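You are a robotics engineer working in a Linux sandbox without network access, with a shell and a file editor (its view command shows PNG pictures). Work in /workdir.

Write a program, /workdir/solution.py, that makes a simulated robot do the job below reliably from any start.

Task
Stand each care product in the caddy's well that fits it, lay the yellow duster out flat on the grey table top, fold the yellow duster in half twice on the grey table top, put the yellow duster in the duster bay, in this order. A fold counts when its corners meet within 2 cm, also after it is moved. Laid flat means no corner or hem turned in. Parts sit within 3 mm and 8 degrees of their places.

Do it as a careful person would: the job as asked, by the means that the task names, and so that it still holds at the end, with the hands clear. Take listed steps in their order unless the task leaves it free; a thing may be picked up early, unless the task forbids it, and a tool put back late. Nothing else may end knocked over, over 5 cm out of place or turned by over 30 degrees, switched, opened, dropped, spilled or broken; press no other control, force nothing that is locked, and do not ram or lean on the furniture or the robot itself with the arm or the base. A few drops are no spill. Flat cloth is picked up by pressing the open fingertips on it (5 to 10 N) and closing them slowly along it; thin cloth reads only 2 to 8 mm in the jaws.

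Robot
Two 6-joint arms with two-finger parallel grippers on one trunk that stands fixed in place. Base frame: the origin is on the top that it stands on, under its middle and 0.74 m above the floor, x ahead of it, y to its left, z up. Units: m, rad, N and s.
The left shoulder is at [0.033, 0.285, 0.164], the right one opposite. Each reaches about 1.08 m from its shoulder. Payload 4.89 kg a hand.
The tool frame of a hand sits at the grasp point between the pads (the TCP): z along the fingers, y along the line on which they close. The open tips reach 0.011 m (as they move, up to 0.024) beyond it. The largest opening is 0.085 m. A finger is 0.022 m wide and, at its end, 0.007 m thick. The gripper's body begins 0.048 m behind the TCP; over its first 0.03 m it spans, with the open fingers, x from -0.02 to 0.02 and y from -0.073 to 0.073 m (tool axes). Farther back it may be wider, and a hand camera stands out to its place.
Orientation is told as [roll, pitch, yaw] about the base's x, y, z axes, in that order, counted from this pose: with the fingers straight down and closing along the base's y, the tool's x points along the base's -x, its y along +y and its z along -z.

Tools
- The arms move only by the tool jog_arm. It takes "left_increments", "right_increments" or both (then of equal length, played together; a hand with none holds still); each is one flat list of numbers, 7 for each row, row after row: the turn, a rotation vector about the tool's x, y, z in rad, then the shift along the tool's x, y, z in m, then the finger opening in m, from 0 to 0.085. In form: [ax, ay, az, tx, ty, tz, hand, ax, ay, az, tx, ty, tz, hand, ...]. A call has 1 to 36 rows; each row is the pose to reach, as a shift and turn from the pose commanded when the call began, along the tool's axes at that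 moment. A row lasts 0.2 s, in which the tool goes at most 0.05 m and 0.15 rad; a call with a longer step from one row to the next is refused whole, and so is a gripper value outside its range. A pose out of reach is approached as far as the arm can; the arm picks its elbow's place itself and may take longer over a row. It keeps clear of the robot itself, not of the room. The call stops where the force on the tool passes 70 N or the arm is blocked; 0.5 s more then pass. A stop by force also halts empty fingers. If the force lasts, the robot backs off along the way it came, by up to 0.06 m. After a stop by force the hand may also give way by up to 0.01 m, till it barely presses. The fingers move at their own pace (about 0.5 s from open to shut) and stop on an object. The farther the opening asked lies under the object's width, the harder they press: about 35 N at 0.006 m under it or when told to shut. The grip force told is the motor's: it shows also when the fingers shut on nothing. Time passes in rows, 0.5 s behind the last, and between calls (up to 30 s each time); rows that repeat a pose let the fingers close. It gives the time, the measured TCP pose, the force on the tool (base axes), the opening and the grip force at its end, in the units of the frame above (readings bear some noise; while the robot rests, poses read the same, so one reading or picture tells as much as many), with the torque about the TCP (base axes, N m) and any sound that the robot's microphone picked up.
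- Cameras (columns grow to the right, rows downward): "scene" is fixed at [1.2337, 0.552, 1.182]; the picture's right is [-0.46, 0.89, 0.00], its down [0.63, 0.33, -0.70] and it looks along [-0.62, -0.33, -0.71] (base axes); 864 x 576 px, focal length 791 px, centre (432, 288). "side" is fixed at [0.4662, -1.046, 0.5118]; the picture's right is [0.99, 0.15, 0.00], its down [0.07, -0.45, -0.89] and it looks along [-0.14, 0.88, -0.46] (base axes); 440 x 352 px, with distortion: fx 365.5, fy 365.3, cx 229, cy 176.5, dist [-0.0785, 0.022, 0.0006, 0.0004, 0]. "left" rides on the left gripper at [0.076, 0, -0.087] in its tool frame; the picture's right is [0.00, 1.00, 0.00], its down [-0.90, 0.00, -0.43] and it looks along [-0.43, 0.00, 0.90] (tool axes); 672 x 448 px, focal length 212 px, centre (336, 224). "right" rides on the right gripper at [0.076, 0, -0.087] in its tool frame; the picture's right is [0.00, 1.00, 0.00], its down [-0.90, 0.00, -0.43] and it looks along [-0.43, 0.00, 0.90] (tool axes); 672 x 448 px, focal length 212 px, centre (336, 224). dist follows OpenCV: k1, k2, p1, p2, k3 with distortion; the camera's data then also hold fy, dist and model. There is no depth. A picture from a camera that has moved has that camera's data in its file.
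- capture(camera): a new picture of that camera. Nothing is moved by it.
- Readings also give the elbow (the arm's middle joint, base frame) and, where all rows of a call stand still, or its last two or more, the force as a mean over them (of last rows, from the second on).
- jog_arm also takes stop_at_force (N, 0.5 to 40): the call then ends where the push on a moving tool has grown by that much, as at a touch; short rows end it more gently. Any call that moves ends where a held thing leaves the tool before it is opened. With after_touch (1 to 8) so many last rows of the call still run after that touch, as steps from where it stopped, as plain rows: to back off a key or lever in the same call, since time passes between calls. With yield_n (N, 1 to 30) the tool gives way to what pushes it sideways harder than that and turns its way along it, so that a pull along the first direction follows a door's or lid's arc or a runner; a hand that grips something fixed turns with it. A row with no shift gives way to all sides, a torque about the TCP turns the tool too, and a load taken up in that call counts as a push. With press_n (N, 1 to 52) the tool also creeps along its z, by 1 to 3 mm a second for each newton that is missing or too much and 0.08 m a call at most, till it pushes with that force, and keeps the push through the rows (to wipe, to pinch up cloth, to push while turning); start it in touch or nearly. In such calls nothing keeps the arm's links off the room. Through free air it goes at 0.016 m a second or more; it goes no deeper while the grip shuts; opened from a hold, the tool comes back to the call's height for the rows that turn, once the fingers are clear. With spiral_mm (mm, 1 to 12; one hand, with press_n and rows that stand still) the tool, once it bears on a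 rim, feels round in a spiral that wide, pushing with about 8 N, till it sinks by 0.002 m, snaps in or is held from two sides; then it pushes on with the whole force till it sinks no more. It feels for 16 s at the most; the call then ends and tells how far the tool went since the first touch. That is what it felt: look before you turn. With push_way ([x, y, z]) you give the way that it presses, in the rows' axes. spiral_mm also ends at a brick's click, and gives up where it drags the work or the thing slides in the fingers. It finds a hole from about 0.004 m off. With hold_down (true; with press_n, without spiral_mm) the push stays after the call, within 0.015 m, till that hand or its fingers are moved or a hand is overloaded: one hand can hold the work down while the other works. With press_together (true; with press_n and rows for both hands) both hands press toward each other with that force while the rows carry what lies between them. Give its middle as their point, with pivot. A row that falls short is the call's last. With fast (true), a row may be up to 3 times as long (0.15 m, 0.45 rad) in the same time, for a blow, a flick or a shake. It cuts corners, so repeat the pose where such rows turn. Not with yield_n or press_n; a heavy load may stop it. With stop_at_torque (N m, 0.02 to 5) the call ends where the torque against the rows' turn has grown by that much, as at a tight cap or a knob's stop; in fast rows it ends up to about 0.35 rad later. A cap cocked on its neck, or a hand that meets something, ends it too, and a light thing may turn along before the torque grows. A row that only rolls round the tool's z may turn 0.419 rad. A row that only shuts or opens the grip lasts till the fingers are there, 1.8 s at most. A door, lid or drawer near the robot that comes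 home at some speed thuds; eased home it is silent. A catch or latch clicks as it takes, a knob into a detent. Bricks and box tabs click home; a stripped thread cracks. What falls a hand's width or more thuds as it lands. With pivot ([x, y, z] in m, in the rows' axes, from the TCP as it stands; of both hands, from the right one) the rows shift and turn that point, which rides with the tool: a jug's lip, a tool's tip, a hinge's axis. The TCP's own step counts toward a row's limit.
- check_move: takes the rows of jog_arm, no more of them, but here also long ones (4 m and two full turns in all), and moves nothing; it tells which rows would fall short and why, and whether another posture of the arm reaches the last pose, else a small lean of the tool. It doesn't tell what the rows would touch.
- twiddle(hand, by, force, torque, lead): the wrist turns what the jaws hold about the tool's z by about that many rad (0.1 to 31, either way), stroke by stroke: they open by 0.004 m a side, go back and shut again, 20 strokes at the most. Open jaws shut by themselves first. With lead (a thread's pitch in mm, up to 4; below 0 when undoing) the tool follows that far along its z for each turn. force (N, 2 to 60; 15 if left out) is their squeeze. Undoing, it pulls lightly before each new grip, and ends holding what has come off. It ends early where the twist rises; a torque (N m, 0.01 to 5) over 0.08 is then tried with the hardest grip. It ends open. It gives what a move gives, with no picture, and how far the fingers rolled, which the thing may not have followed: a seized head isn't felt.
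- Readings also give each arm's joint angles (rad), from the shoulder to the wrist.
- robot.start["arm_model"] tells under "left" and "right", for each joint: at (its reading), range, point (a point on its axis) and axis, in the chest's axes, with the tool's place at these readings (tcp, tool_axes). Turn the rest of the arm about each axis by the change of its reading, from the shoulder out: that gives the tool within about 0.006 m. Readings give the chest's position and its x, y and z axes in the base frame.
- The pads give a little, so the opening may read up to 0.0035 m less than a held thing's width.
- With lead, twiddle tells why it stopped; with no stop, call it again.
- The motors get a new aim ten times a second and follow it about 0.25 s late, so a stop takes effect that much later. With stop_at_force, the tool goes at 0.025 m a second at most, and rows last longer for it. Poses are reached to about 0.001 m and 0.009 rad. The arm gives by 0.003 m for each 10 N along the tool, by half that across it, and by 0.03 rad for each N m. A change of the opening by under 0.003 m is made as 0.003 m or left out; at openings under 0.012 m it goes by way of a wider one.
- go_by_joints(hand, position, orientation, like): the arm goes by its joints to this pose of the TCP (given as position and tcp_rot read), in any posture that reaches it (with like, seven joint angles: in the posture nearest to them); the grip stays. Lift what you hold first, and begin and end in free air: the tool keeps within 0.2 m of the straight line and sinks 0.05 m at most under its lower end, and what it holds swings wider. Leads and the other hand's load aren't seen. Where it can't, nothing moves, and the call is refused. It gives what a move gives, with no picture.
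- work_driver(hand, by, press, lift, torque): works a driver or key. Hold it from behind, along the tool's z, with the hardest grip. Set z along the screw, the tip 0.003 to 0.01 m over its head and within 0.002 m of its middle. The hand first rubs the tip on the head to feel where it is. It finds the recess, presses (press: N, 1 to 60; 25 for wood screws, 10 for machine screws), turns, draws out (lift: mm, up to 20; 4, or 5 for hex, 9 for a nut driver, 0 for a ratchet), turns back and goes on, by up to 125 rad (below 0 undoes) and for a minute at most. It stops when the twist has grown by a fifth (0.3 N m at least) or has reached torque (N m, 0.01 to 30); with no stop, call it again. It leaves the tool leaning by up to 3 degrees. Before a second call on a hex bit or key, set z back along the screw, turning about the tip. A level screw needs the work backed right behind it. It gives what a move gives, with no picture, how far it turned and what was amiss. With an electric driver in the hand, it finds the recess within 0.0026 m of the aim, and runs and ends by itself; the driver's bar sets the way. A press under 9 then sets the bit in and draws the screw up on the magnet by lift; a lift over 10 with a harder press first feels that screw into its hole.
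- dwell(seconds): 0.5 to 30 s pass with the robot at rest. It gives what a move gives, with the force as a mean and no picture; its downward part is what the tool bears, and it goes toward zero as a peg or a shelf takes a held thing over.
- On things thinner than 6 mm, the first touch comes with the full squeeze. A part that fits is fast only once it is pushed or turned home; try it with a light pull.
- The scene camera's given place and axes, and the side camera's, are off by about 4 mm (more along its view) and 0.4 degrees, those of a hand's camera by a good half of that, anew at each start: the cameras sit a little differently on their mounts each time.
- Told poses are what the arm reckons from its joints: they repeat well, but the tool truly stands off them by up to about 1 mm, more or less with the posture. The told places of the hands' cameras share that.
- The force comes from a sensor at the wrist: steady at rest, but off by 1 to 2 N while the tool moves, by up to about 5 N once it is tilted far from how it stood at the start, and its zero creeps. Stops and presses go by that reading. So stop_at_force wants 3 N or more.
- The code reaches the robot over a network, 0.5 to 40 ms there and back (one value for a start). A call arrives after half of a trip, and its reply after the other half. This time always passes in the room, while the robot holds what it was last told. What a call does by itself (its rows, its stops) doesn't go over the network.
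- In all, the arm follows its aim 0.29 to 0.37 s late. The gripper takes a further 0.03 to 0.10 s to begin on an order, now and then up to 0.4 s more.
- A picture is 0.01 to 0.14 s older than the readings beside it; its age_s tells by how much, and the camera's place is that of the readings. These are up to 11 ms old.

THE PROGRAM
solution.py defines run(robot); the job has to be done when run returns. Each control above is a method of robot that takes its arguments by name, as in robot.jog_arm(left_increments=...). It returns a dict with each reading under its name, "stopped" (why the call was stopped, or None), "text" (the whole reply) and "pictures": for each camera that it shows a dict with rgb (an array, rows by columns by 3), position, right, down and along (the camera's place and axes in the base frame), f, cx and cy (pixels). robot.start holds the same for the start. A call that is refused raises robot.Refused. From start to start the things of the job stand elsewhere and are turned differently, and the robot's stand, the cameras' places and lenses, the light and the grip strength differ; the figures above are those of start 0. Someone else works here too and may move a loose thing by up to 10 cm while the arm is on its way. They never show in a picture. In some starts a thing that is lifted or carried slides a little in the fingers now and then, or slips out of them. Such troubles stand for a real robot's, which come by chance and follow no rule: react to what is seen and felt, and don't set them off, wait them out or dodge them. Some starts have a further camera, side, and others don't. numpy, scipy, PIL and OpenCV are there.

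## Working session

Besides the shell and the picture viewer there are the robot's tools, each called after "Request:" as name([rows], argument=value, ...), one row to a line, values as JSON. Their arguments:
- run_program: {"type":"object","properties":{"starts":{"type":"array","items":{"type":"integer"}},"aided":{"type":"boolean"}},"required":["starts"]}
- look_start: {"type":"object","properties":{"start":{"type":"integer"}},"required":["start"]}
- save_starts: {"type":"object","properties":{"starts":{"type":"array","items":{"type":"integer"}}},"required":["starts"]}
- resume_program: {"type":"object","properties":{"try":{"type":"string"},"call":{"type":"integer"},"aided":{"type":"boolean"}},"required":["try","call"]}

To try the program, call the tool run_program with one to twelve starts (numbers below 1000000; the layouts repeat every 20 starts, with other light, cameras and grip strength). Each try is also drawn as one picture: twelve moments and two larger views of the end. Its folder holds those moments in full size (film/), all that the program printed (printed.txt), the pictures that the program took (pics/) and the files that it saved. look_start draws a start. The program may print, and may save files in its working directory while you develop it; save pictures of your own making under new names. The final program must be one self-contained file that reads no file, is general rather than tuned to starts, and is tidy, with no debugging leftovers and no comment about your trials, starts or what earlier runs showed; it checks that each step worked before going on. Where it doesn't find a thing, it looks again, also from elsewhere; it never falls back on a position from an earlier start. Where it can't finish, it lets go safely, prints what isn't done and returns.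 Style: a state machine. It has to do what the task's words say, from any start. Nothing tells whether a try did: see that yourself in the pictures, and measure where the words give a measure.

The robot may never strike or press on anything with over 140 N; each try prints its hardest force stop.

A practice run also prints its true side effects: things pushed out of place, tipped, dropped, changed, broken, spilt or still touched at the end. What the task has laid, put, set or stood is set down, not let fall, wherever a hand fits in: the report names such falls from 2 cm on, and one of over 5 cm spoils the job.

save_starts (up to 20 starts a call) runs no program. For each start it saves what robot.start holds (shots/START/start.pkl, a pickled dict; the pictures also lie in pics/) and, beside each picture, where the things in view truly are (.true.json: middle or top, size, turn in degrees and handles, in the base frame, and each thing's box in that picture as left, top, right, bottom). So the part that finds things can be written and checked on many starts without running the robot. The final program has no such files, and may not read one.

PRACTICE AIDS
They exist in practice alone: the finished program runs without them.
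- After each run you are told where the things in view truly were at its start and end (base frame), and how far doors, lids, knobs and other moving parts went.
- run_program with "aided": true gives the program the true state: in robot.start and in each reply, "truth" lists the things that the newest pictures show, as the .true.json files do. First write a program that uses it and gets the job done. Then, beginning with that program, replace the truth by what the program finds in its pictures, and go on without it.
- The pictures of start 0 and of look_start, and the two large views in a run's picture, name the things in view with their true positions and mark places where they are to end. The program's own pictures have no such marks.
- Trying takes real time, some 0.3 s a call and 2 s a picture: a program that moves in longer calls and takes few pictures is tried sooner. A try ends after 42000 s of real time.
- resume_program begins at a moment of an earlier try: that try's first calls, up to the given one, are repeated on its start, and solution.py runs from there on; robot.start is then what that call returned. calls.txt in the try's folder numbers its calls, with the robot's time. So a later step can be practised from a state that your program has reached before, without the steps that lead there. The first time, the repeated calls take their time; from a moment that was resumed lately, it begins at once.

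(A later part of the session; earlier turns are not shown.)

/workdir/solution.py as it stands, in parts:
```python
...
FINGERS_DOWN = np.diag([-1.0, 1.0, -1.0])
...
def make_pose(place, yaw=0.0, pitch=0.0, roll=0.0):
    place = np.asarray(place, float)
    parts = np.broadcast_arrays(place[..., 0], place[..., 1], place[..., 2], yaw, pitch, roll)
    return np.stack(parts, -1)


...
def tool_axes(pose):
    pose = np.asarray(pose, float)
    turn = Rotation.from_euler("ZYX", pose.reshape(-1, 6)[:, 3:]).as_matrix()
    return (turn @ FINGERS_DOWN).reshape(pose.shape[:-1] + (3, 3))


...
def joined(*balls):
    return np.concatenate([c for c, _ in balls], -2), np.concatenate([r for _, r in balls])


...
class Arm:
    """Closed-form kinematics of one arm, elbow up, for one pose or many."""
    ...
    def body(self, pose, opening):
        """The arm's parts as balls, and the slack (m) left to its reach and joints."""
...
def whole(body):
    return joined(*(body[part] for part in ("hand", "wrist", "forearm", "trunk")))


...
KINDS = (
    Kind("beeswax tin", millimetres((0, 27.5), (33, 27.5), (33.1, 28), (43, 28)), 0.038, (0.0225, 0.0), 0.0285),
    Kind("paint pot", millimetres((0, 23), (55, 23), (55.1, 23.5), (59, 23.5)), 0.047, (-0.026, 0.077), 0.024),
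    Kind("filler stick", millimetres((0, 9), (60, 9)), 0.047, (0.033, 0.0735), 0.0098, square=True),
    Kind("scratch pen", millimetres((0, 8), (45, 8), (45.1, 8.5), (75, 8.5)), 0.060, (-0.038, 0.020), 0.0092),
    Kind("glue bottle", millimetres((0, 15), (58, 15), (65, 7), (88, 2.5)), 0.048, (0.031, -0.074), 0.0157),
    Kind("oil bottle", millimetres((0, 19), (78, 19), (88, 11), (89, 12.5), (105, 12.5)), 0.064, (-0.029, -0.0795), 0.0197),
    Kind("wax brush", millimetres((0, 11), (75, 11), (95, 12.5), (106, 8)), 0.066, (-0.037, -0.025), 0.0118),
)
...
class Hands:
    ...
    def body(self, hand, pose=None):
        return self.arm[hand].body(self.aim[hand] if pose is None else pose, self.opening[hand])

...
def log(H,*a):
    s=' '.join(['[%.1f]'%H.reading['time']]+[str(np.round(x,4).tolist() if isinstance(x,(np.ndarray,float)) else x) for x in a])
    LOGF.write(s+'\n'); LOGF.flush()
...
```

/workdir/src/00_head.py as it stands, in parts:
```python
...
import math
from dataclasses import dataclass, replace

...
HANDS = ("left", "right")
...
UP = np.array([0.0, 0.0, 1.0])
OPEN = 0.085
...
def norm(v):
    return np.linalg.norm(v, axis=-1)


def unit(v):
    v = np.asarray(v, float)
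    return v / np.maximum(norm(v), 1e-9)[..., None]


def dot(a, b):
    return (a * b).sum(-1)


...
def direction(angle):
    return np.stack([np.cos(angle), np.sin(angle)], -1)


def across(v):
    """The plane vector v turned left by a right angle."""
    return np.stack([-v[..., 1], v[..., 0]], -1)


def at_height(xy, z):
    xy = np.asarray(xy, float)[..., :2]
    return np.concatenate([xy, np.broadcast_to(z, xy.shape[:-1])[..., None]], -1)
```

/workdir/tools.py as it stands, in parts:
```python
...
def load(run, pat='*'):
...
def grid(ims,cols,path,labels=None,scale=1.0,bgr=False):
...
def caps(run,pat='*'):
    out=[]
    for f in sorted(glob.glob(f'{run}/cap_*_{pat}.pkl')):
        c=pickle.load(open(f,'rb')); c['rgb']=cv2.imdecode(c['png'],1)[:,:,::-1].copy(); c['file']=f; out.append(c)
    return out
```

View /workdir/v/g.png

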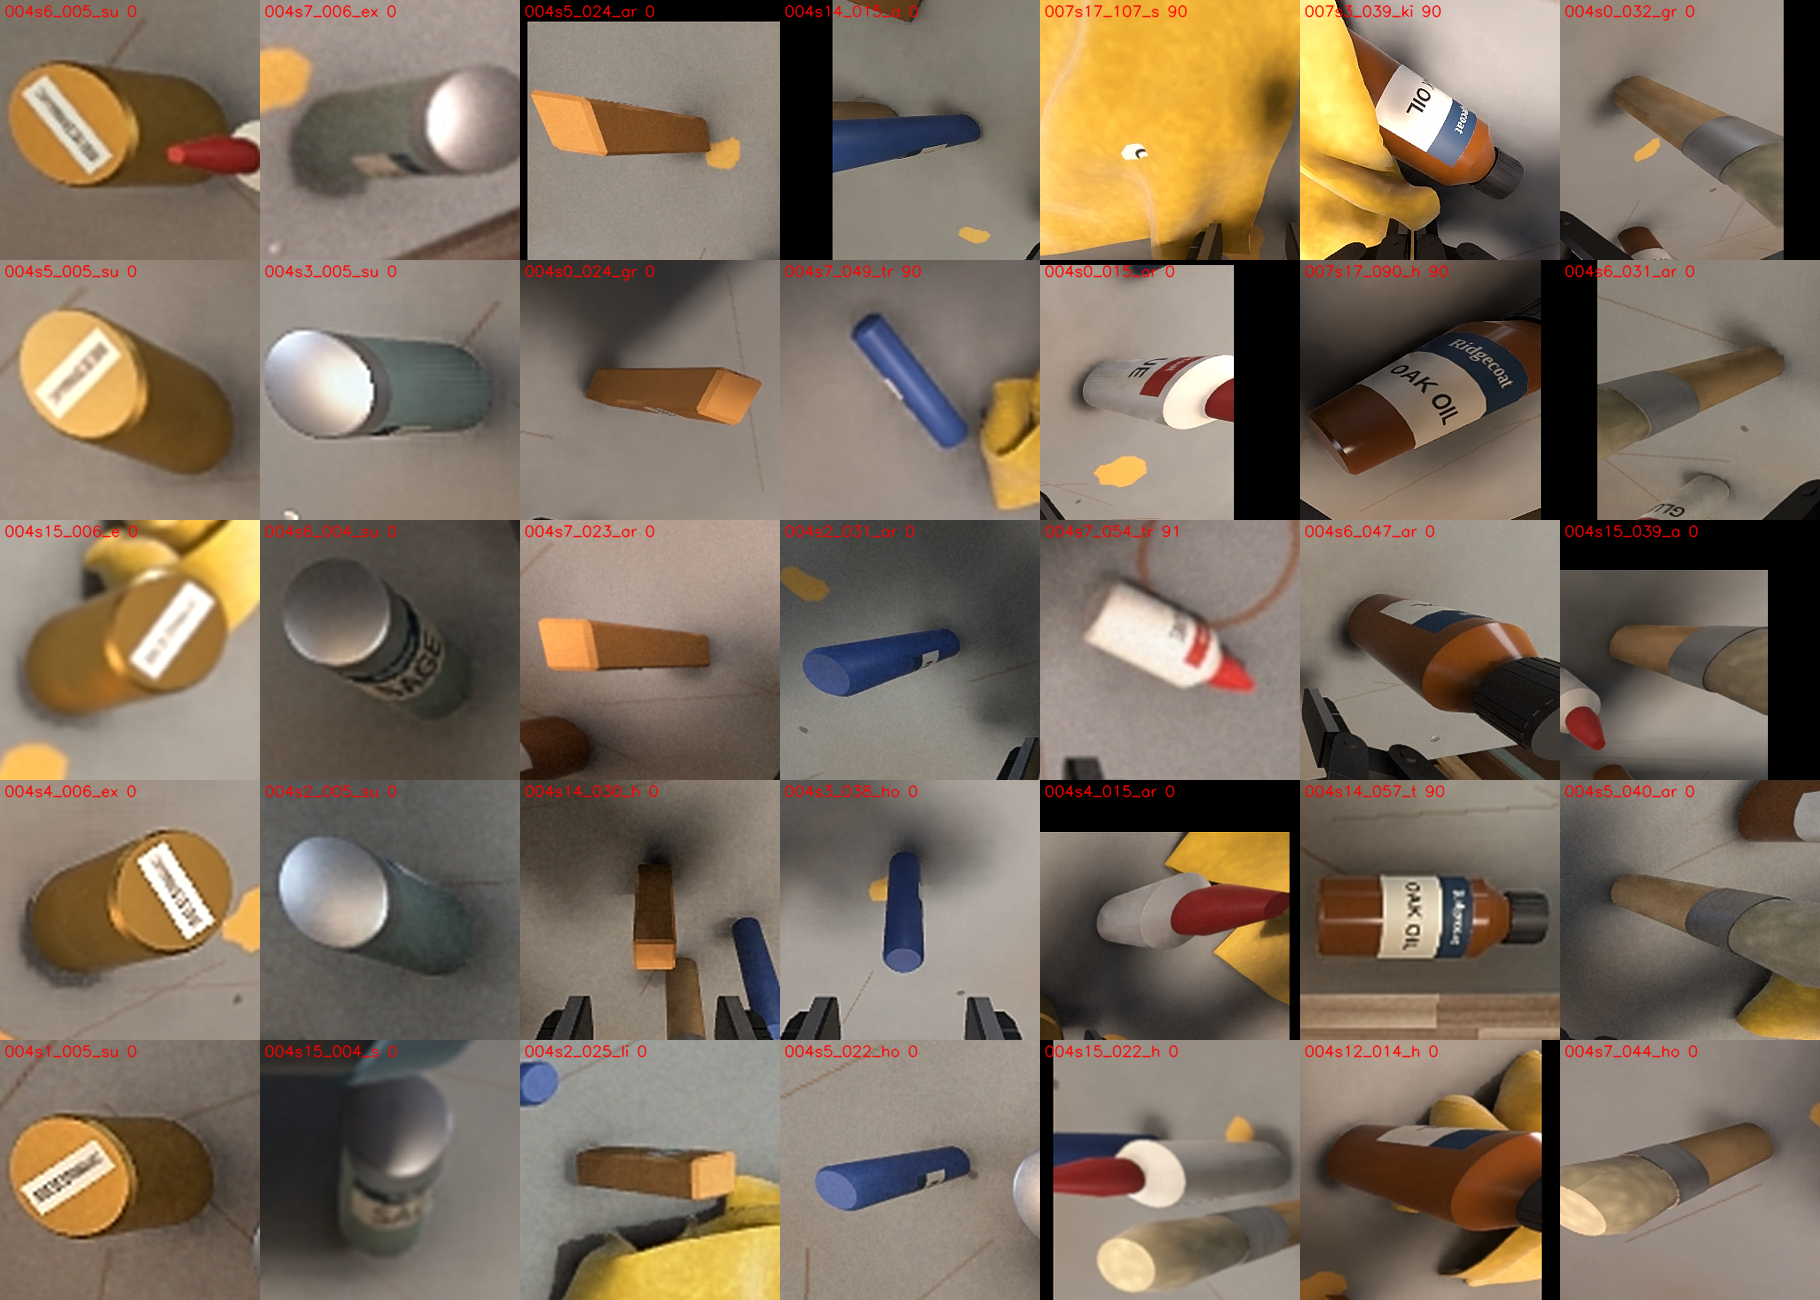

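```bash
cd /workdir; mkdir -p old; cp -r src old/src_v1; cp solution.py old/sol_c2.py
cat > src/20_things.py <<'E'
# ---------------------------------------------------------------- the things


@dataclass
class Wire:
    """Points on a solid's edges, each with its tangent and the normals of the two faces there.

    An edge that is not sharp shows only where it is part of the silhouette.
    """
    points: np.ndarray
    tangents: np.ndarray
    faces: np.ndarray
    sharp: np.ndarray

    @classmethod
    def of(cls, pieces):
        pieces = [np.broadcast_arrays(*(np.asarray(part, float) for part in piece)) for piece in pieces]
        points, tangents, first, second, sharp = map(np.concatenate, zip(*pieces))
        return cls(points, tangents, np.array([first, second]), sharp[:, 0] > 0)

    def shown(self, eyes):
        first, second = (eyes @ faces.T > dot(faces, self.points) for faces in self.faces)
        return (first != second) | (first & self.sharp)


def line(a, b, first, second, sharp=True, step=0.004):
    """A straight piece of a wire."""
    a, b = np.asarray(a, float), np.asarray(b, float)
    count = max(1, round(norm(b - a) / step))
    return a + (np.arange(count)[:, None] + 0.5) / count * (b - a), (b - a) / count, first, second, sharp


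def ring(middle, radius, square, first, second, sharp=True, step=0.004):
    """A round or square piece of a wire; its two faces are given as (outward, upward)."""
    count = 4 * max(3, round(radius * math.pi / 2 / step))
    share = (np.arange(count) + 0.5) / count
    out = at_height(direction((np.floor(4 * share) / 4 if square else share) * 2 * math.pi), 0.0)
    along = np.cross(UP, out)
    points = middle + radius * (out + square * along * (8 * share[:, None] % 2 - 1))
    tangents = along * radius * (8 if square else 2 * math.pi) / count
    return points, tangents, first[0] * out + first[1] * UP, second[0] * out + second[1] * UP, sharp


@dataclass(frozen=True)
class Kind:
    """A product. Its profile lists (height, radius, colour from there on) in mm from the foot up."""
    name: str
    profile: tuple
    grip_height: float
    well: tuple
    well_radius: float
    square: bool = False

    @cached_property
    def outline(self):
        return np.array([row[:2] for row in self.profile]) / 1000

    @property
    def height(self):
        return self.outline[-1, 0]

    @property
    def radius(self):
        return self.outline[:, 1].max()

    @property
    def width(self):
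        return 2 * float(np.interp(self.grip_height, *self.outline.T))

    @cached_property
    def faces(self):
        """The normals (outward, upward) of the bottom, of each band and of the top."""
        rise, widening = unit(np.diff(self.outline, axis=0)).T
        return np.vstack([(0, -1), np.column_stack([rise, -widening]), (0, 1)])

    @cached_property
    def wire(self):
        colours = [row[2] for row in self.profile]
        pieces = []
        for i, (height, radius) in enumerate(self.outline):
            sharp = i + 1 == len(colours) or (i > 0 and colours[i] != colours[i - 1])
            pieces.append(ring(height * UP, radius, self.square, *self.faces[i:i + 2], sharp))
        half = math.pi / (4 if self.square else 20)
        for (low, r0), (top, r1), (out, up) in zip(self.outline, self.outline[1:], self.faces[1:]):
            for angle in np.arange(half, 2 * math.pi, 2 * half) if top - low > 0.004 else ():
                spoke = direction(angle) * (math.sqrt(2) if self.square else 1.0)
                sides = [at_height(out * direction(angle + turn), up) for turn in (-half, half)]
                pieces.append(line(at_height(r0 * spoke, low), at_height(r1 * spoke, top), *sides, False, 0.007))
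        return Wire.of(pieces)

    @cached_property
    def skin(self):
        """Patches of the surface: their places, normals scaled by area, and colour numbers."""
        rows = []
        edges = np.vstack([self.outline, (self.height, 0.0)])
        for a, b, face, (_, _, colour) in zip(edges, edges[1:], self.faces[1:], self.profile):
            count = round(norm(b - a) / 0.012 + 0.2)
            for share, angle in itertools.product((np.arange(count) + 0.5) / max(count, 1), range(8)):
                height, radius = a + share * (b - a)
                out = direction(math.pi / 2 * (angle // 2) if self.square else math.pi / 4 * angle)
                area = norm(b - a) / count * radius
                rows.append([*radius * out, height, *area * face[0] * out, area * face[1], list(COLOURS).index(colour)])
        rows = np.array(rows)
        return rows[:, :3], rows[:, 3:6], rows[:, 6].astype(int)


# Middle and spread of log(red / green), log(blue / green) and log(green), with the table's grey as white.
COLOURS = {
    "gold": ((0.35, -1.0, -0.2), (0.15, 0.4, 0.7)),
    "sage": ((-0.2, -0.05, -0.5), (0.1, 0.1, 0.6)),
    "steel": ((0.0, 0.05, 0.0), (0.1, 0.1, 0.9)),
    "amber": ((0.5, -0.9, -0.3), (0.15, 0.4, 0.7)),
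    "blue": ((-0.4, 0.7, -0.6), (0.3, 0.3, 0.7)),
    "white": ((0.0, 0.0, 0.2), (0.1, 0.1, 0.5)),
    "red": ((1.2, 0.0, -1.2), (0.4, 0.3, 0.7)),
    "brown": ((0.7, -0.6, -1.0), (0.3, 0.4, 0.7)),
    "black": ((0.0, 0.0, -1.3), (0.15, 0.15, 0.6)),
    "beech": ((0.25, -0.45, -0.1), (0.12, 0.2, 0.6)),
    "bristle": ((0.05, -0.25, -0.1), (0.1, 0.15, 0.7)),
}
KINDS = (
    Kind("beeswax tin", ((0, 26.5, "gold"), (1.5, 28, "gold"), (41.5, 28, "gold"), (43, 26.5, "gold")),
         0.038, (0.0225, 0.0), 0.0285),
    Kind("paint pot", ((0, 21.5, "sage"), (1.5, 23, "sage"), (52, 23, "steel"), (58, 23.5, "steel"), (59, 22.5, "steel")),
         0.047, (-0.026, 0.077), 0.024),
    Kind("filler stick", ((0, 8, "amber"), (1, 9, "amber"), (59, 9, "amber"), (60, 8, "amber")),
         0.047, (0.033, 0.0735), 0.0098, square=True),
    Kind("scratch pen", ((0, 7, "blue"), (1.5, 8.5, "blue"), (73.5, 8.5, "blue"), (75, 7, "blue")),
         0.060, (-0.038, 0.020), 0.0092),
    Kind("glue bottle", ((0, 13.5, "white"), (1.5, 15, "white"), (56, 15, "white"), (64, 8, "red"), (72, 7, "red"), (88, 2.5, "red")),
         0.048, (0.031, -0.074), 0.0157),
    Kind("oil bottle", ((0, 17.5, "brown"), (1.5, 19, "brown"), (74, 19, "brown"), (86, 11.5, "black"), (104, 11.5, "black"), (105, 10.5, "black")),
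         0.064, (-0.029, -0.0795), 0.0197),
    Kind("wax brush", ((0, 9.5, "beech"), (1.5, 11, "beech"), (56, 11, "steel"), (75, 11.5, "bristle"), (95, 12.5, "bristle"), (106, 8, "bristle")),
         0.066, (-0.037, -0.025), 0.0118),
)
BLOCK_HALF, BLOCK_TOP, WELL_FLOOR = (0.06, 0.11), 0.028, 0.006
BAY_MIDDLE, BAY_HALF, BAY_FLOOR = (0.162, 0.0), (0.102, 0.104), 0.006
WALL, WALL_TOP = 0.006, 0.034


def turned_axes(yaw, tilt=0.0):
    return tool_axes(make_pose((0, 0, 0), yaw, tilt)) @ FINGERS_DOWN


def box_distance(*beyond):
    beyond = np.stack(beyond, -1)
    return norm(np.maximum(beyond, 0)) + np.minimum(beyond.max(-1), 0)


@dataclass
class Product:
    """Where a product is: the middle of its foot, and the yaw and tilt of its axis."""
    kind: Kind
    origin: np.ndarray
    yaw: float = 0.0
    tilt: float = 0.0

    @cached_property
    def axes(self):
        return turned_axes(self.yaw, self.tilt)

    @property
    def wire(self):
        return self.kind.wire

    @property
    def upright(self):
        return abs(self.tilt) < 0.3

    @property
    def middle(self):
        return self.point(self.kind.height / 2)

    def point(self, height):
        return self.origin + height * self.axes[..., 2]

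    def distance(self, points):
        local = (points - self.origin) @ self.axes
        out = np.abs(local[..., :2]).max(-1) if self.kind.square else norm(local[..., :2])
        high = local[..., 2]
        return box_distance(out - np.interp(high, *self.kind.outline.T), np.maximum(high - self.kind.height, -high))


def caddy_wire():
    (back, side), front = BLOCK_HALF, BAY_MIDDLE[0] + BAY_HALF[0]
    x, y = np.eye(3)[:2]
    pieces = [ring((*kind.well, BLOCK_TOP), kind.well_radius, kind.square, (0, 1), (-1, 0)) for kind in KINDS]
    for z, flat in ((BLOCK_TOP, UP), (0.0, -UP)):
        pieces.append(line((-back, -side, z), (-back, side, z), flat, -x))
        pieces += [line((-back, s * side, z), (back, s * side, z), flat, s * y) for s in (-1, 1)]
    for z, flat, inset in ((WALL_TOP, UP, 0.0), (0.0, -UP, 0.0), (WALL_TOP, UP, WALL)):
        out, end, half = (-1 if inset else 1), front + WALL - inset, side - inset
        pieces.append(line((end, -half, z), (end, half, z), flat, out * x, step=0.008))
        pieces += [line((back, s * half, z), (end, s * half, z), flat, out * s * y, step=0.008) for s in (-1, 1)]
    return Wire.of(pieces)


@dataclass
class Caddy:
    """The caddy's frame: on the table under the middle of its block of wells, x towards the bay."""
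    origin: np.ndarray
    yaw: float
    wire = caddy_wire()

    @cached_property
    def axes(self):
        return turned_axes(self.yaw)

    def to_base(self, points):
        return self.origin + np.asarray(points) @ self.axes.T

    def seat(self, kind):
        return Product(kind, self.to_base([*kind.well, WELL_FLOOR]), self.yaw)

    def distance(self, points):
        x, y, z = np.moveaxis((points - self.origin) @ self.axes, -1, 0)
        block = box_distance(np.abs(x) - BLOCK_HALF[0], np.abs(y) - BLOCK_HALF[1], z - BLOCK_TOP)
        bay = box_distance(np.abs(x - BAY_MIDDLE[0]) - BAY_HALF[0], np.abs(y) - BAY_HALF[1])
        return np.minimum(block, box_distance(np.abs(bay - WALL / 2) - WALL / 2, z - WALL_TOP))

    def footprint(self, points):
        """How far points lie outside the caddy, seen from above."""
        x, y, _ = np.moveaxis((at_height(points, 0.0) - self.origin) @ self.axes, -1, 0)
        front = BAY_MIDDLE[0] + BAY_HALF[0] + WALL
        return box_distance(np.maximum(x - front, -BLOCK_HALF[0] - x), np.abs(y) - BLOCK_HALF[1])


def room_gap(balls, things):
    centres, radii = balls
    gaps = [(thing.distance(centres) - radii).min(-1) for thing in things]
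    return np.minimum.reduce(gaps + [np.full(centres.shape[:-2], 1.0)])


E
sed -i 's/^from dataclasses import dataclass, replace/from dataclasses import dataclass, replace\nfrom functools import cached_property/' src/00_head.py
cat > src/40_pictures.py <<'E'
# ---------------------------------------------------------------- pictures


def sampled(image, pixels):
    """The image's values at these pixels, interpolated; zero outside it."""
    flat = np.float32(pixels).reshape(-1, 2)
    padded = np.resize(flat, (max(1, -(-len(flat) // 1024)), 1024, 2))
    values = cv2.remap(image, padded, None, cv2.INTER_LINEAR).reshape(-1, *image.shape[2:])
    return values[:len(flat)].reshape(pixels.shape[:-1] + image.shape[2:])


def blurred(image, sigma):
    return cv2.GaussianBlur(image, (0, 0), sigma)


class Picture:
    """A hand camera's picture, with the table's grey as its white and the arms masked."""

    def __init__(self, shot, arms, mount=np.zeros(6)):
        self.shot = shot
        self.focal, self.centre = shot["f"], np.array([shot["cx"], shot["cy"]]) - 0.5
        self.remount(mount)
        rgb = np.asarray(shot["rgb"], np.float32) + 2
        size = rgb.shape[1::-1]
        pixels = np.stack(np.meshgrid(*(np.arange(1.5, n, 4) for n in size)), -1)
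        hidden = self.covered(self.rays(pixels), arms)
        self.free = np.float32(cv2.resize(np.float32(~hidden), size) > 0.75)
        self.colour = rgb / self.table_grey(rgb[2::4, 2::4], self.on_plane(pixels, 0.0), ~hidden)

    def remount(self, mount):
        """Set the camera's place and axes, corrected by a turn and a shift in its own frame."""
        told = np.array([self.shot[key] for key in ("right", "down", "along")])
        self.axes = Rotation.from_rotvec(mount[:3]).as_matrix() @ told
        self.place = self.shot["position"] + mount[3:] @ told

    def covered(self, rays, balls):
        centres, radii = balls[0] - self.place, balls[1]
        reach = dot(centres, centres) - radii ** 2
        ahead = (reach > 0.02 ** 2) & (centres @ self.axes[2] > 0)
        return (np.float32(rays) @ np.float32(centres[ahead] / np.sqrt(reach[ahead, None])).T > 1).any(-1)

    @staticmethod
    def table_grey(rgb, places, free):
        dull = rgb.min(-1) > 0.68 * rgb.max(-1)
        near = (np.abs(places[..., 0] - 0.28) < 0.25) & (np.abs(places[..., 1]) < 0.55)
        samples = rgb[free & dull & near & (rgb.mean(-1) > 60)]
        return np.median(samples if len(samples) > 200 else rgb[free], 0)

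    def project(self, points):
        local = (points - self.place) @ self.axes.T
        return self.centre + self.focal * local[..., :2] / np.maximum(local[..., 2:], 1e-3)

    def rays(self, pixels):
        return unit(at_height((pixels - self.centre) / self.focal, 1.0) @ self.axes)

    def on_plane(self, pixels, z):
        rays = self.rays(pixels)
        return self.place + rays * ((self.place[2] - z) / np.maximum(-rays[..., 2:], 1e-3))

    def sees(self, pixels):
        return sampled(self.free, pixels) > 0.99

    @cached_property
    def tints(self):
        """log(red / green), log(blue / green) and log(green) for each pixel."""
        red, green, blue = np.moveaxis(np.log(blurred(self.colour, 0.7) + 0.02), -1, 0)
        return np.dstack([red - green, blue - green, green])

    @cached_property
    def slopes(self):
        """How fast brightness and colour change across and down the picture, in shade as in light."""
        smooth = blurred(self.colour, 0.7)
        level = blurred(self.colour, 2.0) + 0.08
        slopes = []
        for order in ((1, 0), (0, 1)):
            slope = cv2.Scharr(smooth, cv2.CV_32F, *order) / (32 * level)
            grey = slope.mean(-1, keepdims=True)
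            slopes.append(grey + 2.0 * (slope - grey))
        return slopes

    @cached_property
    def grain(self):
        """The edges as a field: twice their direction, with a length of one where they are clear."""
        x, y = self.slopes
        field = np.dstack([dot(y, y) - dot(x, x), -2 * dot(x, y)])
        return blurred(field / (dot(x, x) + dot(y, y) + 0.004)[..., None], 0.8)


def yellowness(colour):
    return 1 - colour[..., 2] / np.maximum(colour[..., :2].max(-1), 0.05)


E
cat > src/42_fit.py <<'E'
# ---------------------------------------------------------------- seeing rigid things

MOUNT_SPREAD = (0.005,) * 3 + (0.0025,) * 3


def unhidden(picture, points, things):
    """Which of these points none of the things hides from the camera."""
    clear = picture.sees(picture.project(points))
    probes = points[:, None] + np.arange(0.003, 0.13, 0.004)[:, None] * unit(picture.place - points)[:, None]
    for thing, margin in things:
        clear &= thing.distance(probes).min(-1) > margin
    return clear


def nearest_edges(picture, thing, others, reach):
    """Wire points that show, with the normal there, the nearest edge's pixel and its weight."""
    wire = thing.wire
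    index = np.flatnonzero(wire.shown((picture.place - thing.origin) @ thing.axes))
    points = thing.origin + wire.points[index] @ thing.axes.T
    clear = unhidden(picture, points, [(thing, -0.0006)] + [(other, 0.0015) for other in others])
    index, points = index[clear], points[clear]
    pixels = picture.project(points)
    tangents = picture.project(points + wire.tangents[index] @ thing.axes.T) - pixels
    normals = unit(across(tangents))
    offsets = np.arange(-reach - 0.5, reach + 0.51, 0.5)
    x, y = (sampled(slope, pixels[:, None] + offsets[:, None] * normals[:, None]) for slope in picture.slopes)
    a, b = normals.T[:, :, None, None]
    strength = norm(a * x + b * y) - 0.7 * norm(a * y - b * x)
    before, middle, after = strength[:, :-2], strength[:, 1:-1], strength[:, 2:]
    peaks = np.where((middle >= before) & (middle > after), np.clip(middle - 0.015, 0, None), 0)
    clarity = peaks / (peaks + 0.06)
    pick = np.arange(len(index)), (clarity * np.exp(-0.5 * (offsets[1:-1] / reach) ** 2)).argmax(1)
    bend = np.minimum((before + after - 2 * middle)[pick], -1e-6)
    found = offsets[1:-1][pick[1]] + 0.25 * np.clip((before - after)[pick] / bend, -1, 1)
    length = np.minimum(norm(tangents) / 3, 1.0)
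    return wire.points[index], normals, pixels + found[:, None] * normals, length, clarity[pick]


def fit(pictures, make, spreads, others=(), reaches=(5, 3, 2, 1.5)):
    """Fit make(change) to the edges in the pictures; gives the change and the share of edges met."""
    spreads = np.asarray(spreads, float)
    change, met = np.zeros(len(spreads)), 0.0

    def misses(x):
        thing = make(x * spreads)
        return np.concatenate([dot(picture.project(thing.origin + points @ thing.axes.T) - pixels, normals)
                               for picture, (points, normals, pixels, _, _) in zip(pictures, edges)])

    for reach in reaches:
        thing = make(change * spreads)
        edges = [nearest_edges(picture, thing, others, reach) for picture in pictures]
        length, clarity = (np.concatenate([found[k] for found in edges]) for k in (3, 4))
        for _ in range(4):
            miss = misses(change)
            slopes = np.column_stack([(misses(change + 0.01 * step) - miss) / 0.01 for step in np.eye(len(change))])
            weighted = slopes.T * 2.0 * length * clarity / (1 + (3 * miss / reach) ** 2)
            change -= np.linalg.solve(weighted @ slopes + np.eye(len(change)), weighted @ miss + change)
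        met = length @ ((np.abs(misses(change)) < 0.9) & (clarity > 0.15)) / (length.sum() + 2.0)
    return change * spreads, met


def edge_likeness(picture, wire, origins, axes):
    """For many placings of a wire: the edge length met in the picture, that in view, and all of it."""
    placing, index = np.nonzero(wire.shown(np.einsum("ni,nij->nj", picture.place - origins, axes)))
    points, tangents = (np.einsum("nij,nj->ni", axes[placing], part[index]) for part in (wire.points, wire.tangents))
    points += origins[placing]
    pixels = picture.project(points)
    x, y = (picture.project(points + tangents) - pixels).T
    length = np.clip(np.hypot(x, y), 1e-6, 50)
    grain, seen = sampled(picture.grain, pixels), picture.sees(pixels)
    agreement = (grain[:, 0] * (x * x - y * y) + grain[:, 1] * 2 * x * y) / length
    return np.array([np.bincount(placing, values, len(origins)) for values in (agreement * seen, length * seen, length)])


def likeness(pictures, measure, model, origins, axes):
    """The mean of a measure over the pictures, each counting by how much of the thing it shows."""
    scores = []
    for first in range(0, len(origins), 4000):
        part = slice(first, first + 4000)
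        met, seen, full = np.stack([measure(picture, model, origins[part], axes[part]) for picture in pictures], 1)
        full = np.maximum(full, 1e-12)
        scores.append((met / full).sum(0) / ((seen / full).sum(0) + 0.3))
    return np.concatenate(scores)


def spread_out(xs, ys):
    return at_height(np.stack(np.meshgrid(xs, ys), -1).reshape(-1, 2), 0.0)


def fit_caddy(pictures, caddy, others=(), reaches=(5, 3, 2, 1.5)):
    def make(change):
        return Caddy(caddy.origin + (*change[:2], 0), caddy.yaw + change[2])

    change, met = fit(pictures, make, (0.01, 0.01, 0.05), others, reaches)
    return make(change), met


def find_caddy(pictures, others=()):
    """Search the table for the caddy; gives it and the share of its edges that were met."""
    places = spread_out(np.arange(0.10, 0.44, 0.005), np.arange(0.08, 0.58, 0.005))
    wire = Caddy.wire
    sparse = Wire(wire.points[::4], wire.tangents[::4], wire.faces[:, ::4], wire.sharp[::4])
    for yaws in ((0.0,), np.arange(-0.5, 0.51, 0.04)):
        origins, turns = np.tile(places, (len(yaws), 1)), np.repeat(yaws, len(places))
        best = likeness(pictures, edge_likeness, sparse, origins, turned_axes(turns)).argmax()
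        caddy, met = fit_caddy(pictures, Caddy(origins[best], turns[best]), others)
        if met > 0.5:
            break
    return caddy, met


def calibrate(pictures, caddy):
    """Find how a camera sits on its mount from pictures of the caddy, taken with different turns."""
    def make(change):
        for picture in pictures:
            picture.remount(change[3:])
        return Caddy(caddy.origin + (*change[:2], 0), caddy.yaw + change[2])

    change, met = fit(pictures, make, (0.01, 0.01, 0.05) + MOUNT_SPREAD, reaches=(8, 6, 4, 3, 2, 1.5))
    return make(change), change[3:], met


E
cat > vt.py <<'E'
"""offline helpers for vision tests"""
import glob,pickle,cv2,numpy as np,sys,time,math,tools
src=''.join(open(f).read() for f in sorted(glob.glob('/workdir/src/[0-4]*.py')))
exec(compile(src,'src','exec'),globals())
NAMES={'beeswax tin':'beeswax tin','paint pot':'touch-up paint pot','filler stick':'wax filler stick','scratch pen':'scratch pen','glue bottle':'glue bottle','oil bottle':'oak oil bottle','wax brush':'wax brush'}
_s=pickle.load(open('/workdir/shots/0/start.pkl','rb')); ARM={h:Arm(_s,h) for h in HANDS}
def pic(c,mount=np.zeros(6)):
    arms=c.get('arms') or joined(*(whole(ARM[h].body(c['poses'][h],min(max(c['widths'][h],0),OPEN))) for h in HANDS))
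    p=Picture(c,arms,mount); p.c=c; return p
def true_caddy(c):
    t=c['truth']['oak caddy']; y=math.radians(t['yaw']-90)
    return Caddy(at_height(np.array(t['centre'][:2])-.105*direction(y),0.),y)
def true_product(c,k):
    t=c['truth'][NAMES[k.name]]
    return Product(k,at_height(t['centre'],t['foot_top_z'][0]),math.radians(t['yaw']))
def draw(p,things,box=None,s=3,others=()):
    im=cv2.resize(p.c['rgb'],None,fx=s,fy=s,interpolation=cv2.INTER_CUBIC); U=[]
    for t in things:
        pts,n,px,l,cl=nearest_edges(p,t,others,1.5); u=p.project(t.origin+pts@t.axes.T); U.append(u)
        for a in u: cv2.circle(im,tuple(np.round(((a+.5)*s-.5)*8).astype(int)),8,(0,255,0),-1,cv2.LINE_AA,3)
    if box:
        m=np.concatenate(U); m=(m.min(0)+m.max(0))/2 if len(m) else np.array([336,224]); im=cv2.getRectSubPix(im,(box*s,box*s),tuple(map(float,m*s)))
    return im
RUNS=sorted(glob.glob('/workdir/runs/004_start*'),key=lambda r:int(r.split('start')[1]))
np.set_printoptions(precision=2,suppress=True,linewidth=170)
E
cat > exp/t_cal.py <<'E'
from vt import *
M={}
for r in RUNS:
    sv=tools.caps(r,'survey'); cal=tools.caps(r,'calib'); T=true_caddy(cal[-1])
    t=time.time(); c0,m0=find_caddy([pic(sv[0])]); t=time.time()-t
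    print(r[-7:],'find %.2fs'%t,(c0.origin-T.origin)[:2]*1e3,'%.2f %.2f'%(math.degrees(c0.yaw),m0))
    for h in HANDS:
        P=[pic(c) for c in cal if c['cam']==h]
        t=time.time(); c,mount,met=calibrate(P,c0); M[r,h]=mount
        print('   ',h,len(P),'%.2fs'%(time.time()-t),(c.origin-T.origin)[:2]*1e3,'%.2f met %.2f'%(math.degrees(c.yaw),met),mount*1e3,np.array([p.c['poses'][h][3:5] for p in P]).ravel())
pickle.dump(M,open('exp/mounts.pkl','wb'))
tools.grid([draw(p,[c],None,2)[:620,200:1150] for p in P[:2]],2,'v/g.png')
E
python3 exp/t_cal.py
```

```text
_start0 find 0.35s [-1.11 -0.13] -0.08 0.98
    left 3 0.18s [-1.23 -1.77] -0.17 met 0.99 [ 1.85 -0.28 -1.66 -0.47 -1.16 -0.36] [-0.    0.   -1.57 -0.    1.57 -0.3 ]
    right 3 0.16s [ 0.87 -0.1 ] -0.11 met 0.96 [ 0.88  0.54 -3.73 -3.27  1.   -2.16] [ 0.    0.    1.57  0.    3.14 -0.3 ]
_start1 find 0.27s [1.57 0.6 ] 0.05 1.00
    left 3 0.16s [ 0.19 -0.65] 0.02 met 0.95 [-4.64 -1.9  -1.71 -1.76 -0.66  2.52] [-0.    0.    1.57  0.   -1.57  0.  ]
    right 3 0.17s [ 1.69 -0.4 ] -0.18 met 0.94 [-8.36  3.18 -1.73  2.95  2.4   1.68] [ 0.53  0.   -1.05 -0.01  2.62 -0.3 ]
_start2 find 0.28s [3.44 0.41] 0.30 0.64
    left 3 0.16s [-0.31 -0.85] 0.17 met 0.90 [-4.48 -3.32 -1.85 -2.71  1.84 -4.88] [-0.    0.    1.57 -0.    3.14 -0.  ]
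    right 3 0.17s [ 1.65 -0.41] 0.54 met 0.97 [-2.64 -4.52  3.1   0.49  1.97 -0.8 ] [ 0.    0.    3.15 -0.3   1.04  0.  ]
_start3 find 0.26s [2.76 0.63] 0.26 0.58
    left 3 0.16s [0.38 0.31] 0.03 met 0.95 [-1.39 -1.96  0.36  1.26  2.97 -6.71] [-0.    0.    1.57  0.    3.14  0.  ]
    right 3 0.17s [-0.28  0.67] 0.31 met 0.93 [-4.87 -5.15  2.02  1.9   3.73 -0.71] [-0.    0.    3.14 -0.3   1.05  0.  ]
_start4 find 0.27s [ 4.15 -4.58] 0.13 0.67
    left 3 0.17s [ 0.43 -0.58] 0.11 met 0.87 [-6.93  0.12  1.24  1.72  1.54 -5.19] [-0.   -0.    1.57 -0.   -1.57 -0.  ]
    right 3 0.17s [ 1.01 -0.04] -0.22 met 0.97 [-5.76  4.86 -9.05  1.17  1.32 -0.46] [-0.52  0.    2.09 -0.3  -1.04  0.  ]
_start5 find 0.26s [1.5  0.95] 0.07 0.99
    left 3 0.17s [ 1.32 -0.16] 0.10 met 0.96 [-6.74 -0.7  -0.99 -1.33  1.59  2.02] [-0.    0.    1.57  0.   -1.57  0.  ]
    right 3 0.17s [0.71 1.45] 0.01 met 0.93 [-4.83  1.83 -2.09  1.38  1.66 -2.4 ] [ 0.52  0.   -1.05  0.    2.62 -0.3 ]
_start6 find 0.25s [ 2.59 -0.01] -0.07 0.80
    left 3 0.17s [-0.04  0.66] 0.01 met 0.85 [-3.74  0.19  0.82  1.19 -0.15 -2.11] [-0.    0.   -1.58 -0.   -3.14  0.  ]
    right 3 0.17s [-0.44 -0.28] -0.41 met 0.97 [-1.26  1.55 -8.43 -0.33  0.93  0.14] [-0.    0.   -1.57  0.3   2.1  -0.3 ]
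_start7 find 0.25s [-0.84  0.46] 0.17 0.91
    left 3 0.16s [-0.09 -0.77] 0.11 met 0.95 [-3.79 -2.53 -1.14 -1.71  3.77 -1.19] [-0.    0.    1.57  0.    3.14  0.  ]
    right 3 0.17s [1.69 0.12] 0.08 met 0.91 [-2.39 -0.84 -0.61 -1.61  2.94  3.25] [ 0.    0.    3.14 -0.3   1.05 -0.  ]
_start9 find 0.25s [ 1.62 -2.41] 0.14 0.89
    left 3 0.17s [-0.04  0.87] 0.04 met 0.93 [-9.46 -6.05 -3.29 -0.32  2.18 -1.52] [-0.    0.    1.57  0.   -1.57  0.  ]
    right 3 0.17s [ 0.09 -0.88] -0.85 met 0.91 [ -2.77  10.46 -11.49   2.1    0.     1.49] [-0.52  0.    2.1  -0.3  -1.04  0.  ]
start12 find 0.24s [0.66 1.95] -0.01 0.72
    left 3 0.17s [-0.06  0.78] -0.08 met 0.95 [-4.79  1.66  0.11 -0.45 -0.69  3.56] [-0.    0.   -1.57  0.    1.57  0.  ]
    right 3 0.17s [-1.32  0.1 ] -0.23 met 0.97 [-2.44  4.   -5.35 -3.02  2.79  0.92] [-0.52  0.    2.09 -0.3  -1.04  0.  ]
start14 find 0.24s [ 2.79 -3.75] 0.15 0.99
    left 3 0.17s [ 0.39 -0.84] 0.08 met 0.94 [-6.73 -0.14  0.15  1.5   0.18 -0.62] [ 0.   -0.    1.57  0.   -1.57  0.  ]
    right 3 0.16s [1.25 0.21] -0.96 met 0.96 [ -5.03  15.16 -15.69   0.96   0.77  -2.15] [-0.53  0.    2.1  -0.3  -1.05  0.  ]
start15 find 0.24s [3.09 4.02] 0.35 0.59
    left 3 0.17s [0.53 1.32] 0.08 met 0.92 [-2.04 -0.29 -0.54 -1.62  2.94 -5.64] [0.   0.   1.57 0.   3.14 0.  ]
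    right 3 0.17s [-0.5   0.38] 0.13 met 0.88 [-5.4  -3.63 -0.24 -1.19  2.24 -4.28] [ 0.    0.    3.14 -0.3   1.04  0.  ]
```

```bash
cd /workdir; cat > exp/t_cadgeo.py <<'E'
from vt import *
import vt
M=pickle.load(open('exp/mounts.pkl','rb'))
# bundle adjustment of the caddy's geometry: each picture gets its own camera correction
def wire(g):
    back,side,top,front,wall,wtop,fside=g[:7]; x,y=np.eye(3)[:2]
    pieces=[ring((*g[7+3*i:9+3*i],top),k.well_radius,k.square,(0,1),(-1,0)) for i,k in enumerate(KINDS)]
    for i,k in enumerate(KINDS):
        p=list(pieces[i]); c=np.r_[g[7+3*i:9+3*i],top]; p[0]=c+(p[0]-c)*g[9+3*i]/k.well_radius; pieces[i]=p
    def L(a,b,f,s,n): return line(a,b,f,s,step=norm(np.subtract(b,a))/n)
    for z,flat in ((top,UP),(0.,-UP)):
        pieces.append(L((-back,-side,z),(-back,side,z),flat,-x,55)); pieces+=[L((-back,s*side,z),(.06,s*side,z),flat,s*y,30) for s in (-1,1)]
    for z,flat,inset in ((wtop,UP,0.),(0.,-UP,0.),(wtop,UP,wall)):
        out,end,half=(-1 if inset else 1),front-inset,fside-inset
        pieces.append(L((end,-half,z),(end,half,z),flat,out*x,26)); pieces+=[L((.06,s*half,z),(end,s*half,z),flat,out*s*y,26) for s in (-1,1)]
    return Wire.of(pieces)
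g0=np.r_[.06,.11,.028,.27,.006,.034,.11,np.ravel([(*k.well,k.well_radius) for k in KINDS])]
sg=np.r_[1e-5,1e-5,[.001]*5,[.001]*21]
P=[]
for r in RUNS:
    for c in tools.caps(r,'calib'):
        p=pic(c,M[r,c['cam']]); T=true_caddy(c); p.T=T; p.m=M[r,c['cam']].copy(); p.r=r; P.append(p)
g=g0.copy()
for it,reach in enumerate((4,2,1.5,1.5)):
    W=wire(g); A=np.diag(1/sg**2); b=(g-g0)/sg**2; dW=np.array([(wire(g+1e-5*e).points-W.points)/1e-5 for e in np.eye(len(g))]); rms=[]
    for p in P:
        p.T.wire=W
        def make(ch): p.remount(p.m+ch); return p.T
        ch,met=fit([p],make,(.03,)*3+(.01,)*3,reaches=(reach+1,reach)); p.m=p.m+ch; p.remount(p.m)
        pts,n,px,l,cl=nearest_edges(p,p.T,(),reach); idx=[int(np.argmin(norm(W.points-q))) for q in pts]
        f=lambda q:dot(p.project(p.T.origin+q@p.T.axes.T)-px,n); m=f(pts); w=l*cl/(1+(3*m/reach)**2)
        Jg=np.column_stack([(f(pts+1e-5*d[idx])-m)/1e-5 for d in dW]); Jc=[]
        for e in np.eye(6): p.remount(p.m+1e-5*e); Jc.append((f(pts)-m)/1e-5)
        p.remount(p.m); Jc=np.array(Jc).T
        Hc=np.linalg.inv((Jc.T*w)@Jc+np.eye(6)*1e3); Pj=lambda X:X-Jc@(Hc@((Jc.T*w)@X))
        A+=(Jg.T*w)@Pj(Jg); b+=(Jg.T*w)@Pj(m); rms.append(np.sqrt((w*m*m).sum()/w.sum()))
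    g=g-np.linalg.solve(A,b); print(np.mean(rms),g[:7]*1e3)
print(g[7:].reshape(7,3)*1e3, g0[7:].reshape(7,3)*1e3,sep='\n')
for p in P[:36]: print(p.r[-7:],p.c['cam'],p.m*1e3,'age',p.c['age_s'],p.c['poses'][p.c['cam']][3:])
E
python3 exp/t_cadgeo.py
```

```text
0.3522666749167629 [ 60.   110.    27.45 270.23   6.14  34.57 110.09]
0.20987242385436738 [ 60.   110.    27.42 270.27   6.15  34.58 110.1 ]
0.19687907571898602 [ 60.   110.    27.42 270.27   6.15  34.58 110.11]
0.1967999764879788 [ 60.   110.    27.42 270.27   6.15  34.58 110.11]
[[ 22.98   0.05  28.37]
 [-25.91  76.87  23.96]
 [ 32.94  73.95   9.64]
 [-37.84  20.02   8.93]
 [ 31.   -73.72  15.51]
 [-28.85 -79.69  19.48]
 [-36.8  -24.85  11.5 ]]
[[ 22.5   0.   28.5]
 [-26.   77.   24. ]
 [ 33.   73.5   9.8]
 [-38.   20.    9.2]
 [ 31.  -74.   15.7]
 [-29.  -79.5  19.7]
 [-37.  -25.   11.8]]
_start0 left [ 6.3  -2.06  1.33  1.09 -1.03  0.29] age 0.114 [-0.  0.  0.]
_start0 left [ 2.   -6.22  0.01 -0.14 -2.96 -0.57] age 0.127 [-1.57 -0.    0.01]
_start0 left [ 1.4   1.74  3.28 -1.17  0.02  1.47] age 0.135 [ 1.57 -0.3  -0.01]
_start0 right [ 5.1   3.27  0.1  -2.22 -0.66 -2.43] age 0.118 [0. 0. 0.]
_start0 right [ 0.59  3.12 -0.16 -1.96  1.01 -1.74] age 0.12 [1.57 0.   0.  ]
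_start0 right [-2.53  1.22 -2.22 -3.06  1.9  -0.61] age 0.134 [ 3.14 -0.3  -0.  ]
_start1 left [-3.74 -0.04 -1.08 -0.52 -0.73  2.05] age 0.047 [-0.  0.  0.]
_start1 left [-2.71 -0.84 -1.58 -1.64 -0.61  2.73] age 0.021 [ 1.57  0.   -0.  ]
_start1 left [ 0.34 -0.45 -0.85 -1.46 -2.31  2.07] age 0.026 [-1.57  0.    0.  ]
_start1 right [-3.47  2.15  1.21  3.71 -0.03  1.41] age 0.023 [ 0.53  0.   -0.01]
_start1 right [-0.07  0.59  1.46  1.82 -0.56  1.06] age 0.051 [-1.05 -0.01  0.  ]
_start1 right [-2.16 -0.26 -1.58  2.82  2.16  3.23] age 0.036 [ 2.62 -0.3  -0.  ]
_start2 left [-0.67 -0.25 -3.3  -1.23  1.2  -4.45] age 0.031 [-0.  0.  0.]
_start2 left [-3.32  0.57 -3.57 -2.51  2.31 -4.41] age 0.018 [ 1.57 -0.   -0.  ]
_start2 left [-1.99  1.86 -2.14 -2.44  0.8  -4.91] age 0.038 [ 3.14 -0.    0.  ]
_start2 right [ 1.81  2.86 -3.47  2.23 -0.46 -1.17] age 0.049 [ 0.  0. -0.]
_start2 right [ 2.51  1.61 -4.1   0.68  1.81  0.35] age 0.025 [ 3.15 -0.3   0.  ]
_start2 right [ 2.    1.75 -3.97  2.77  0.31 -0.91] age 0.023 [1.04 0.   0.  ]
_start3 left [ 2.23 -0.66  2.06  1.3   1.86 -6.49] age 0.107 [-0.  0.  0.]
_start3 left [ 2.02  1.49  0.34  2.35  1.83 -6.77] age 0.1 [ 1.57  0.   -0.  ]
_start3 left [ 0.88  0.98  2.    2.1   2.46 -6.63] age 0.117 [3.14 0.   0.  ]
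_start3 right [ 0.39  1.3   0.21  2.8   2.78 -0.1 ] age 0.109 [-0.  0.  0.]
_start3 right [ 2.25  2.57 -3.5   3.63  1.87 -1.22] age 0.11 [ 3.14 -0.3  -0.  ]
_start3 right [-0.24 -0.9  -1.23  1.64  2.03 -0.82] age 0.101 [ 1.05  0.   -0.  ]
_start4 left [-0.19  0.93 -0.48  2.44  0.09 -5.47] age 0.107 [-0. -0.  0.]
_start4 left [-6.13  2.   -1.25  2.35  1.67 -4.68] age 0.125 [ 1.57 -0.   -0.  ]
_start4 left [-1.57  0.73  0.8   1.42 -0.32 -5.51] age 0.107 [-1.57 -0.    0.  ]
_start4 right [-3.77 -0.54 -7.15 -0.38  0.01 -0.66] age 0.131 [-0.52  0.    0.  ]
_start4 right [ 2.04  1.52 -6.25  1.37  0.01 -0.16] age 0.126 [ 2.09 -0.3  -0.  ]
_start4 right [-2.03  1.83 -4.91  0.29  0.19 -0.69] age 0.121 [-1.04  0.    0.  ]
_start5 left [-4.52  0.05 -2.34 -0.99  0.12  1.22] age 0.033 [-0.    0.    0.01]
_start5 left [-5.64  0.75 -2.01 -0.11  1.43  2.08] age 0.024 [ 1.57  0.   -0.  ]
_start5 left [-3.39  0.47 -1.75 -2.22  0.83  1.76] age 0.032 [-1.57  0.   -0.  ]
_start5 right [ 0.09  0.46 -3.1  -0.03 -0.76 -2.78] age 0.031 [ 0.52  0.   -0.  ]
_start5 right [ 1.67  0.9  -1.74  0.07  1.07 -2.1 ] age 0.032 [-1.05  0.    0.  ]
_start5 right [ 0.49 -1.74 -4.28  1.95  0.2  -2.59] age 0.03 [ 2.62 -0.3   0.  ]
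```

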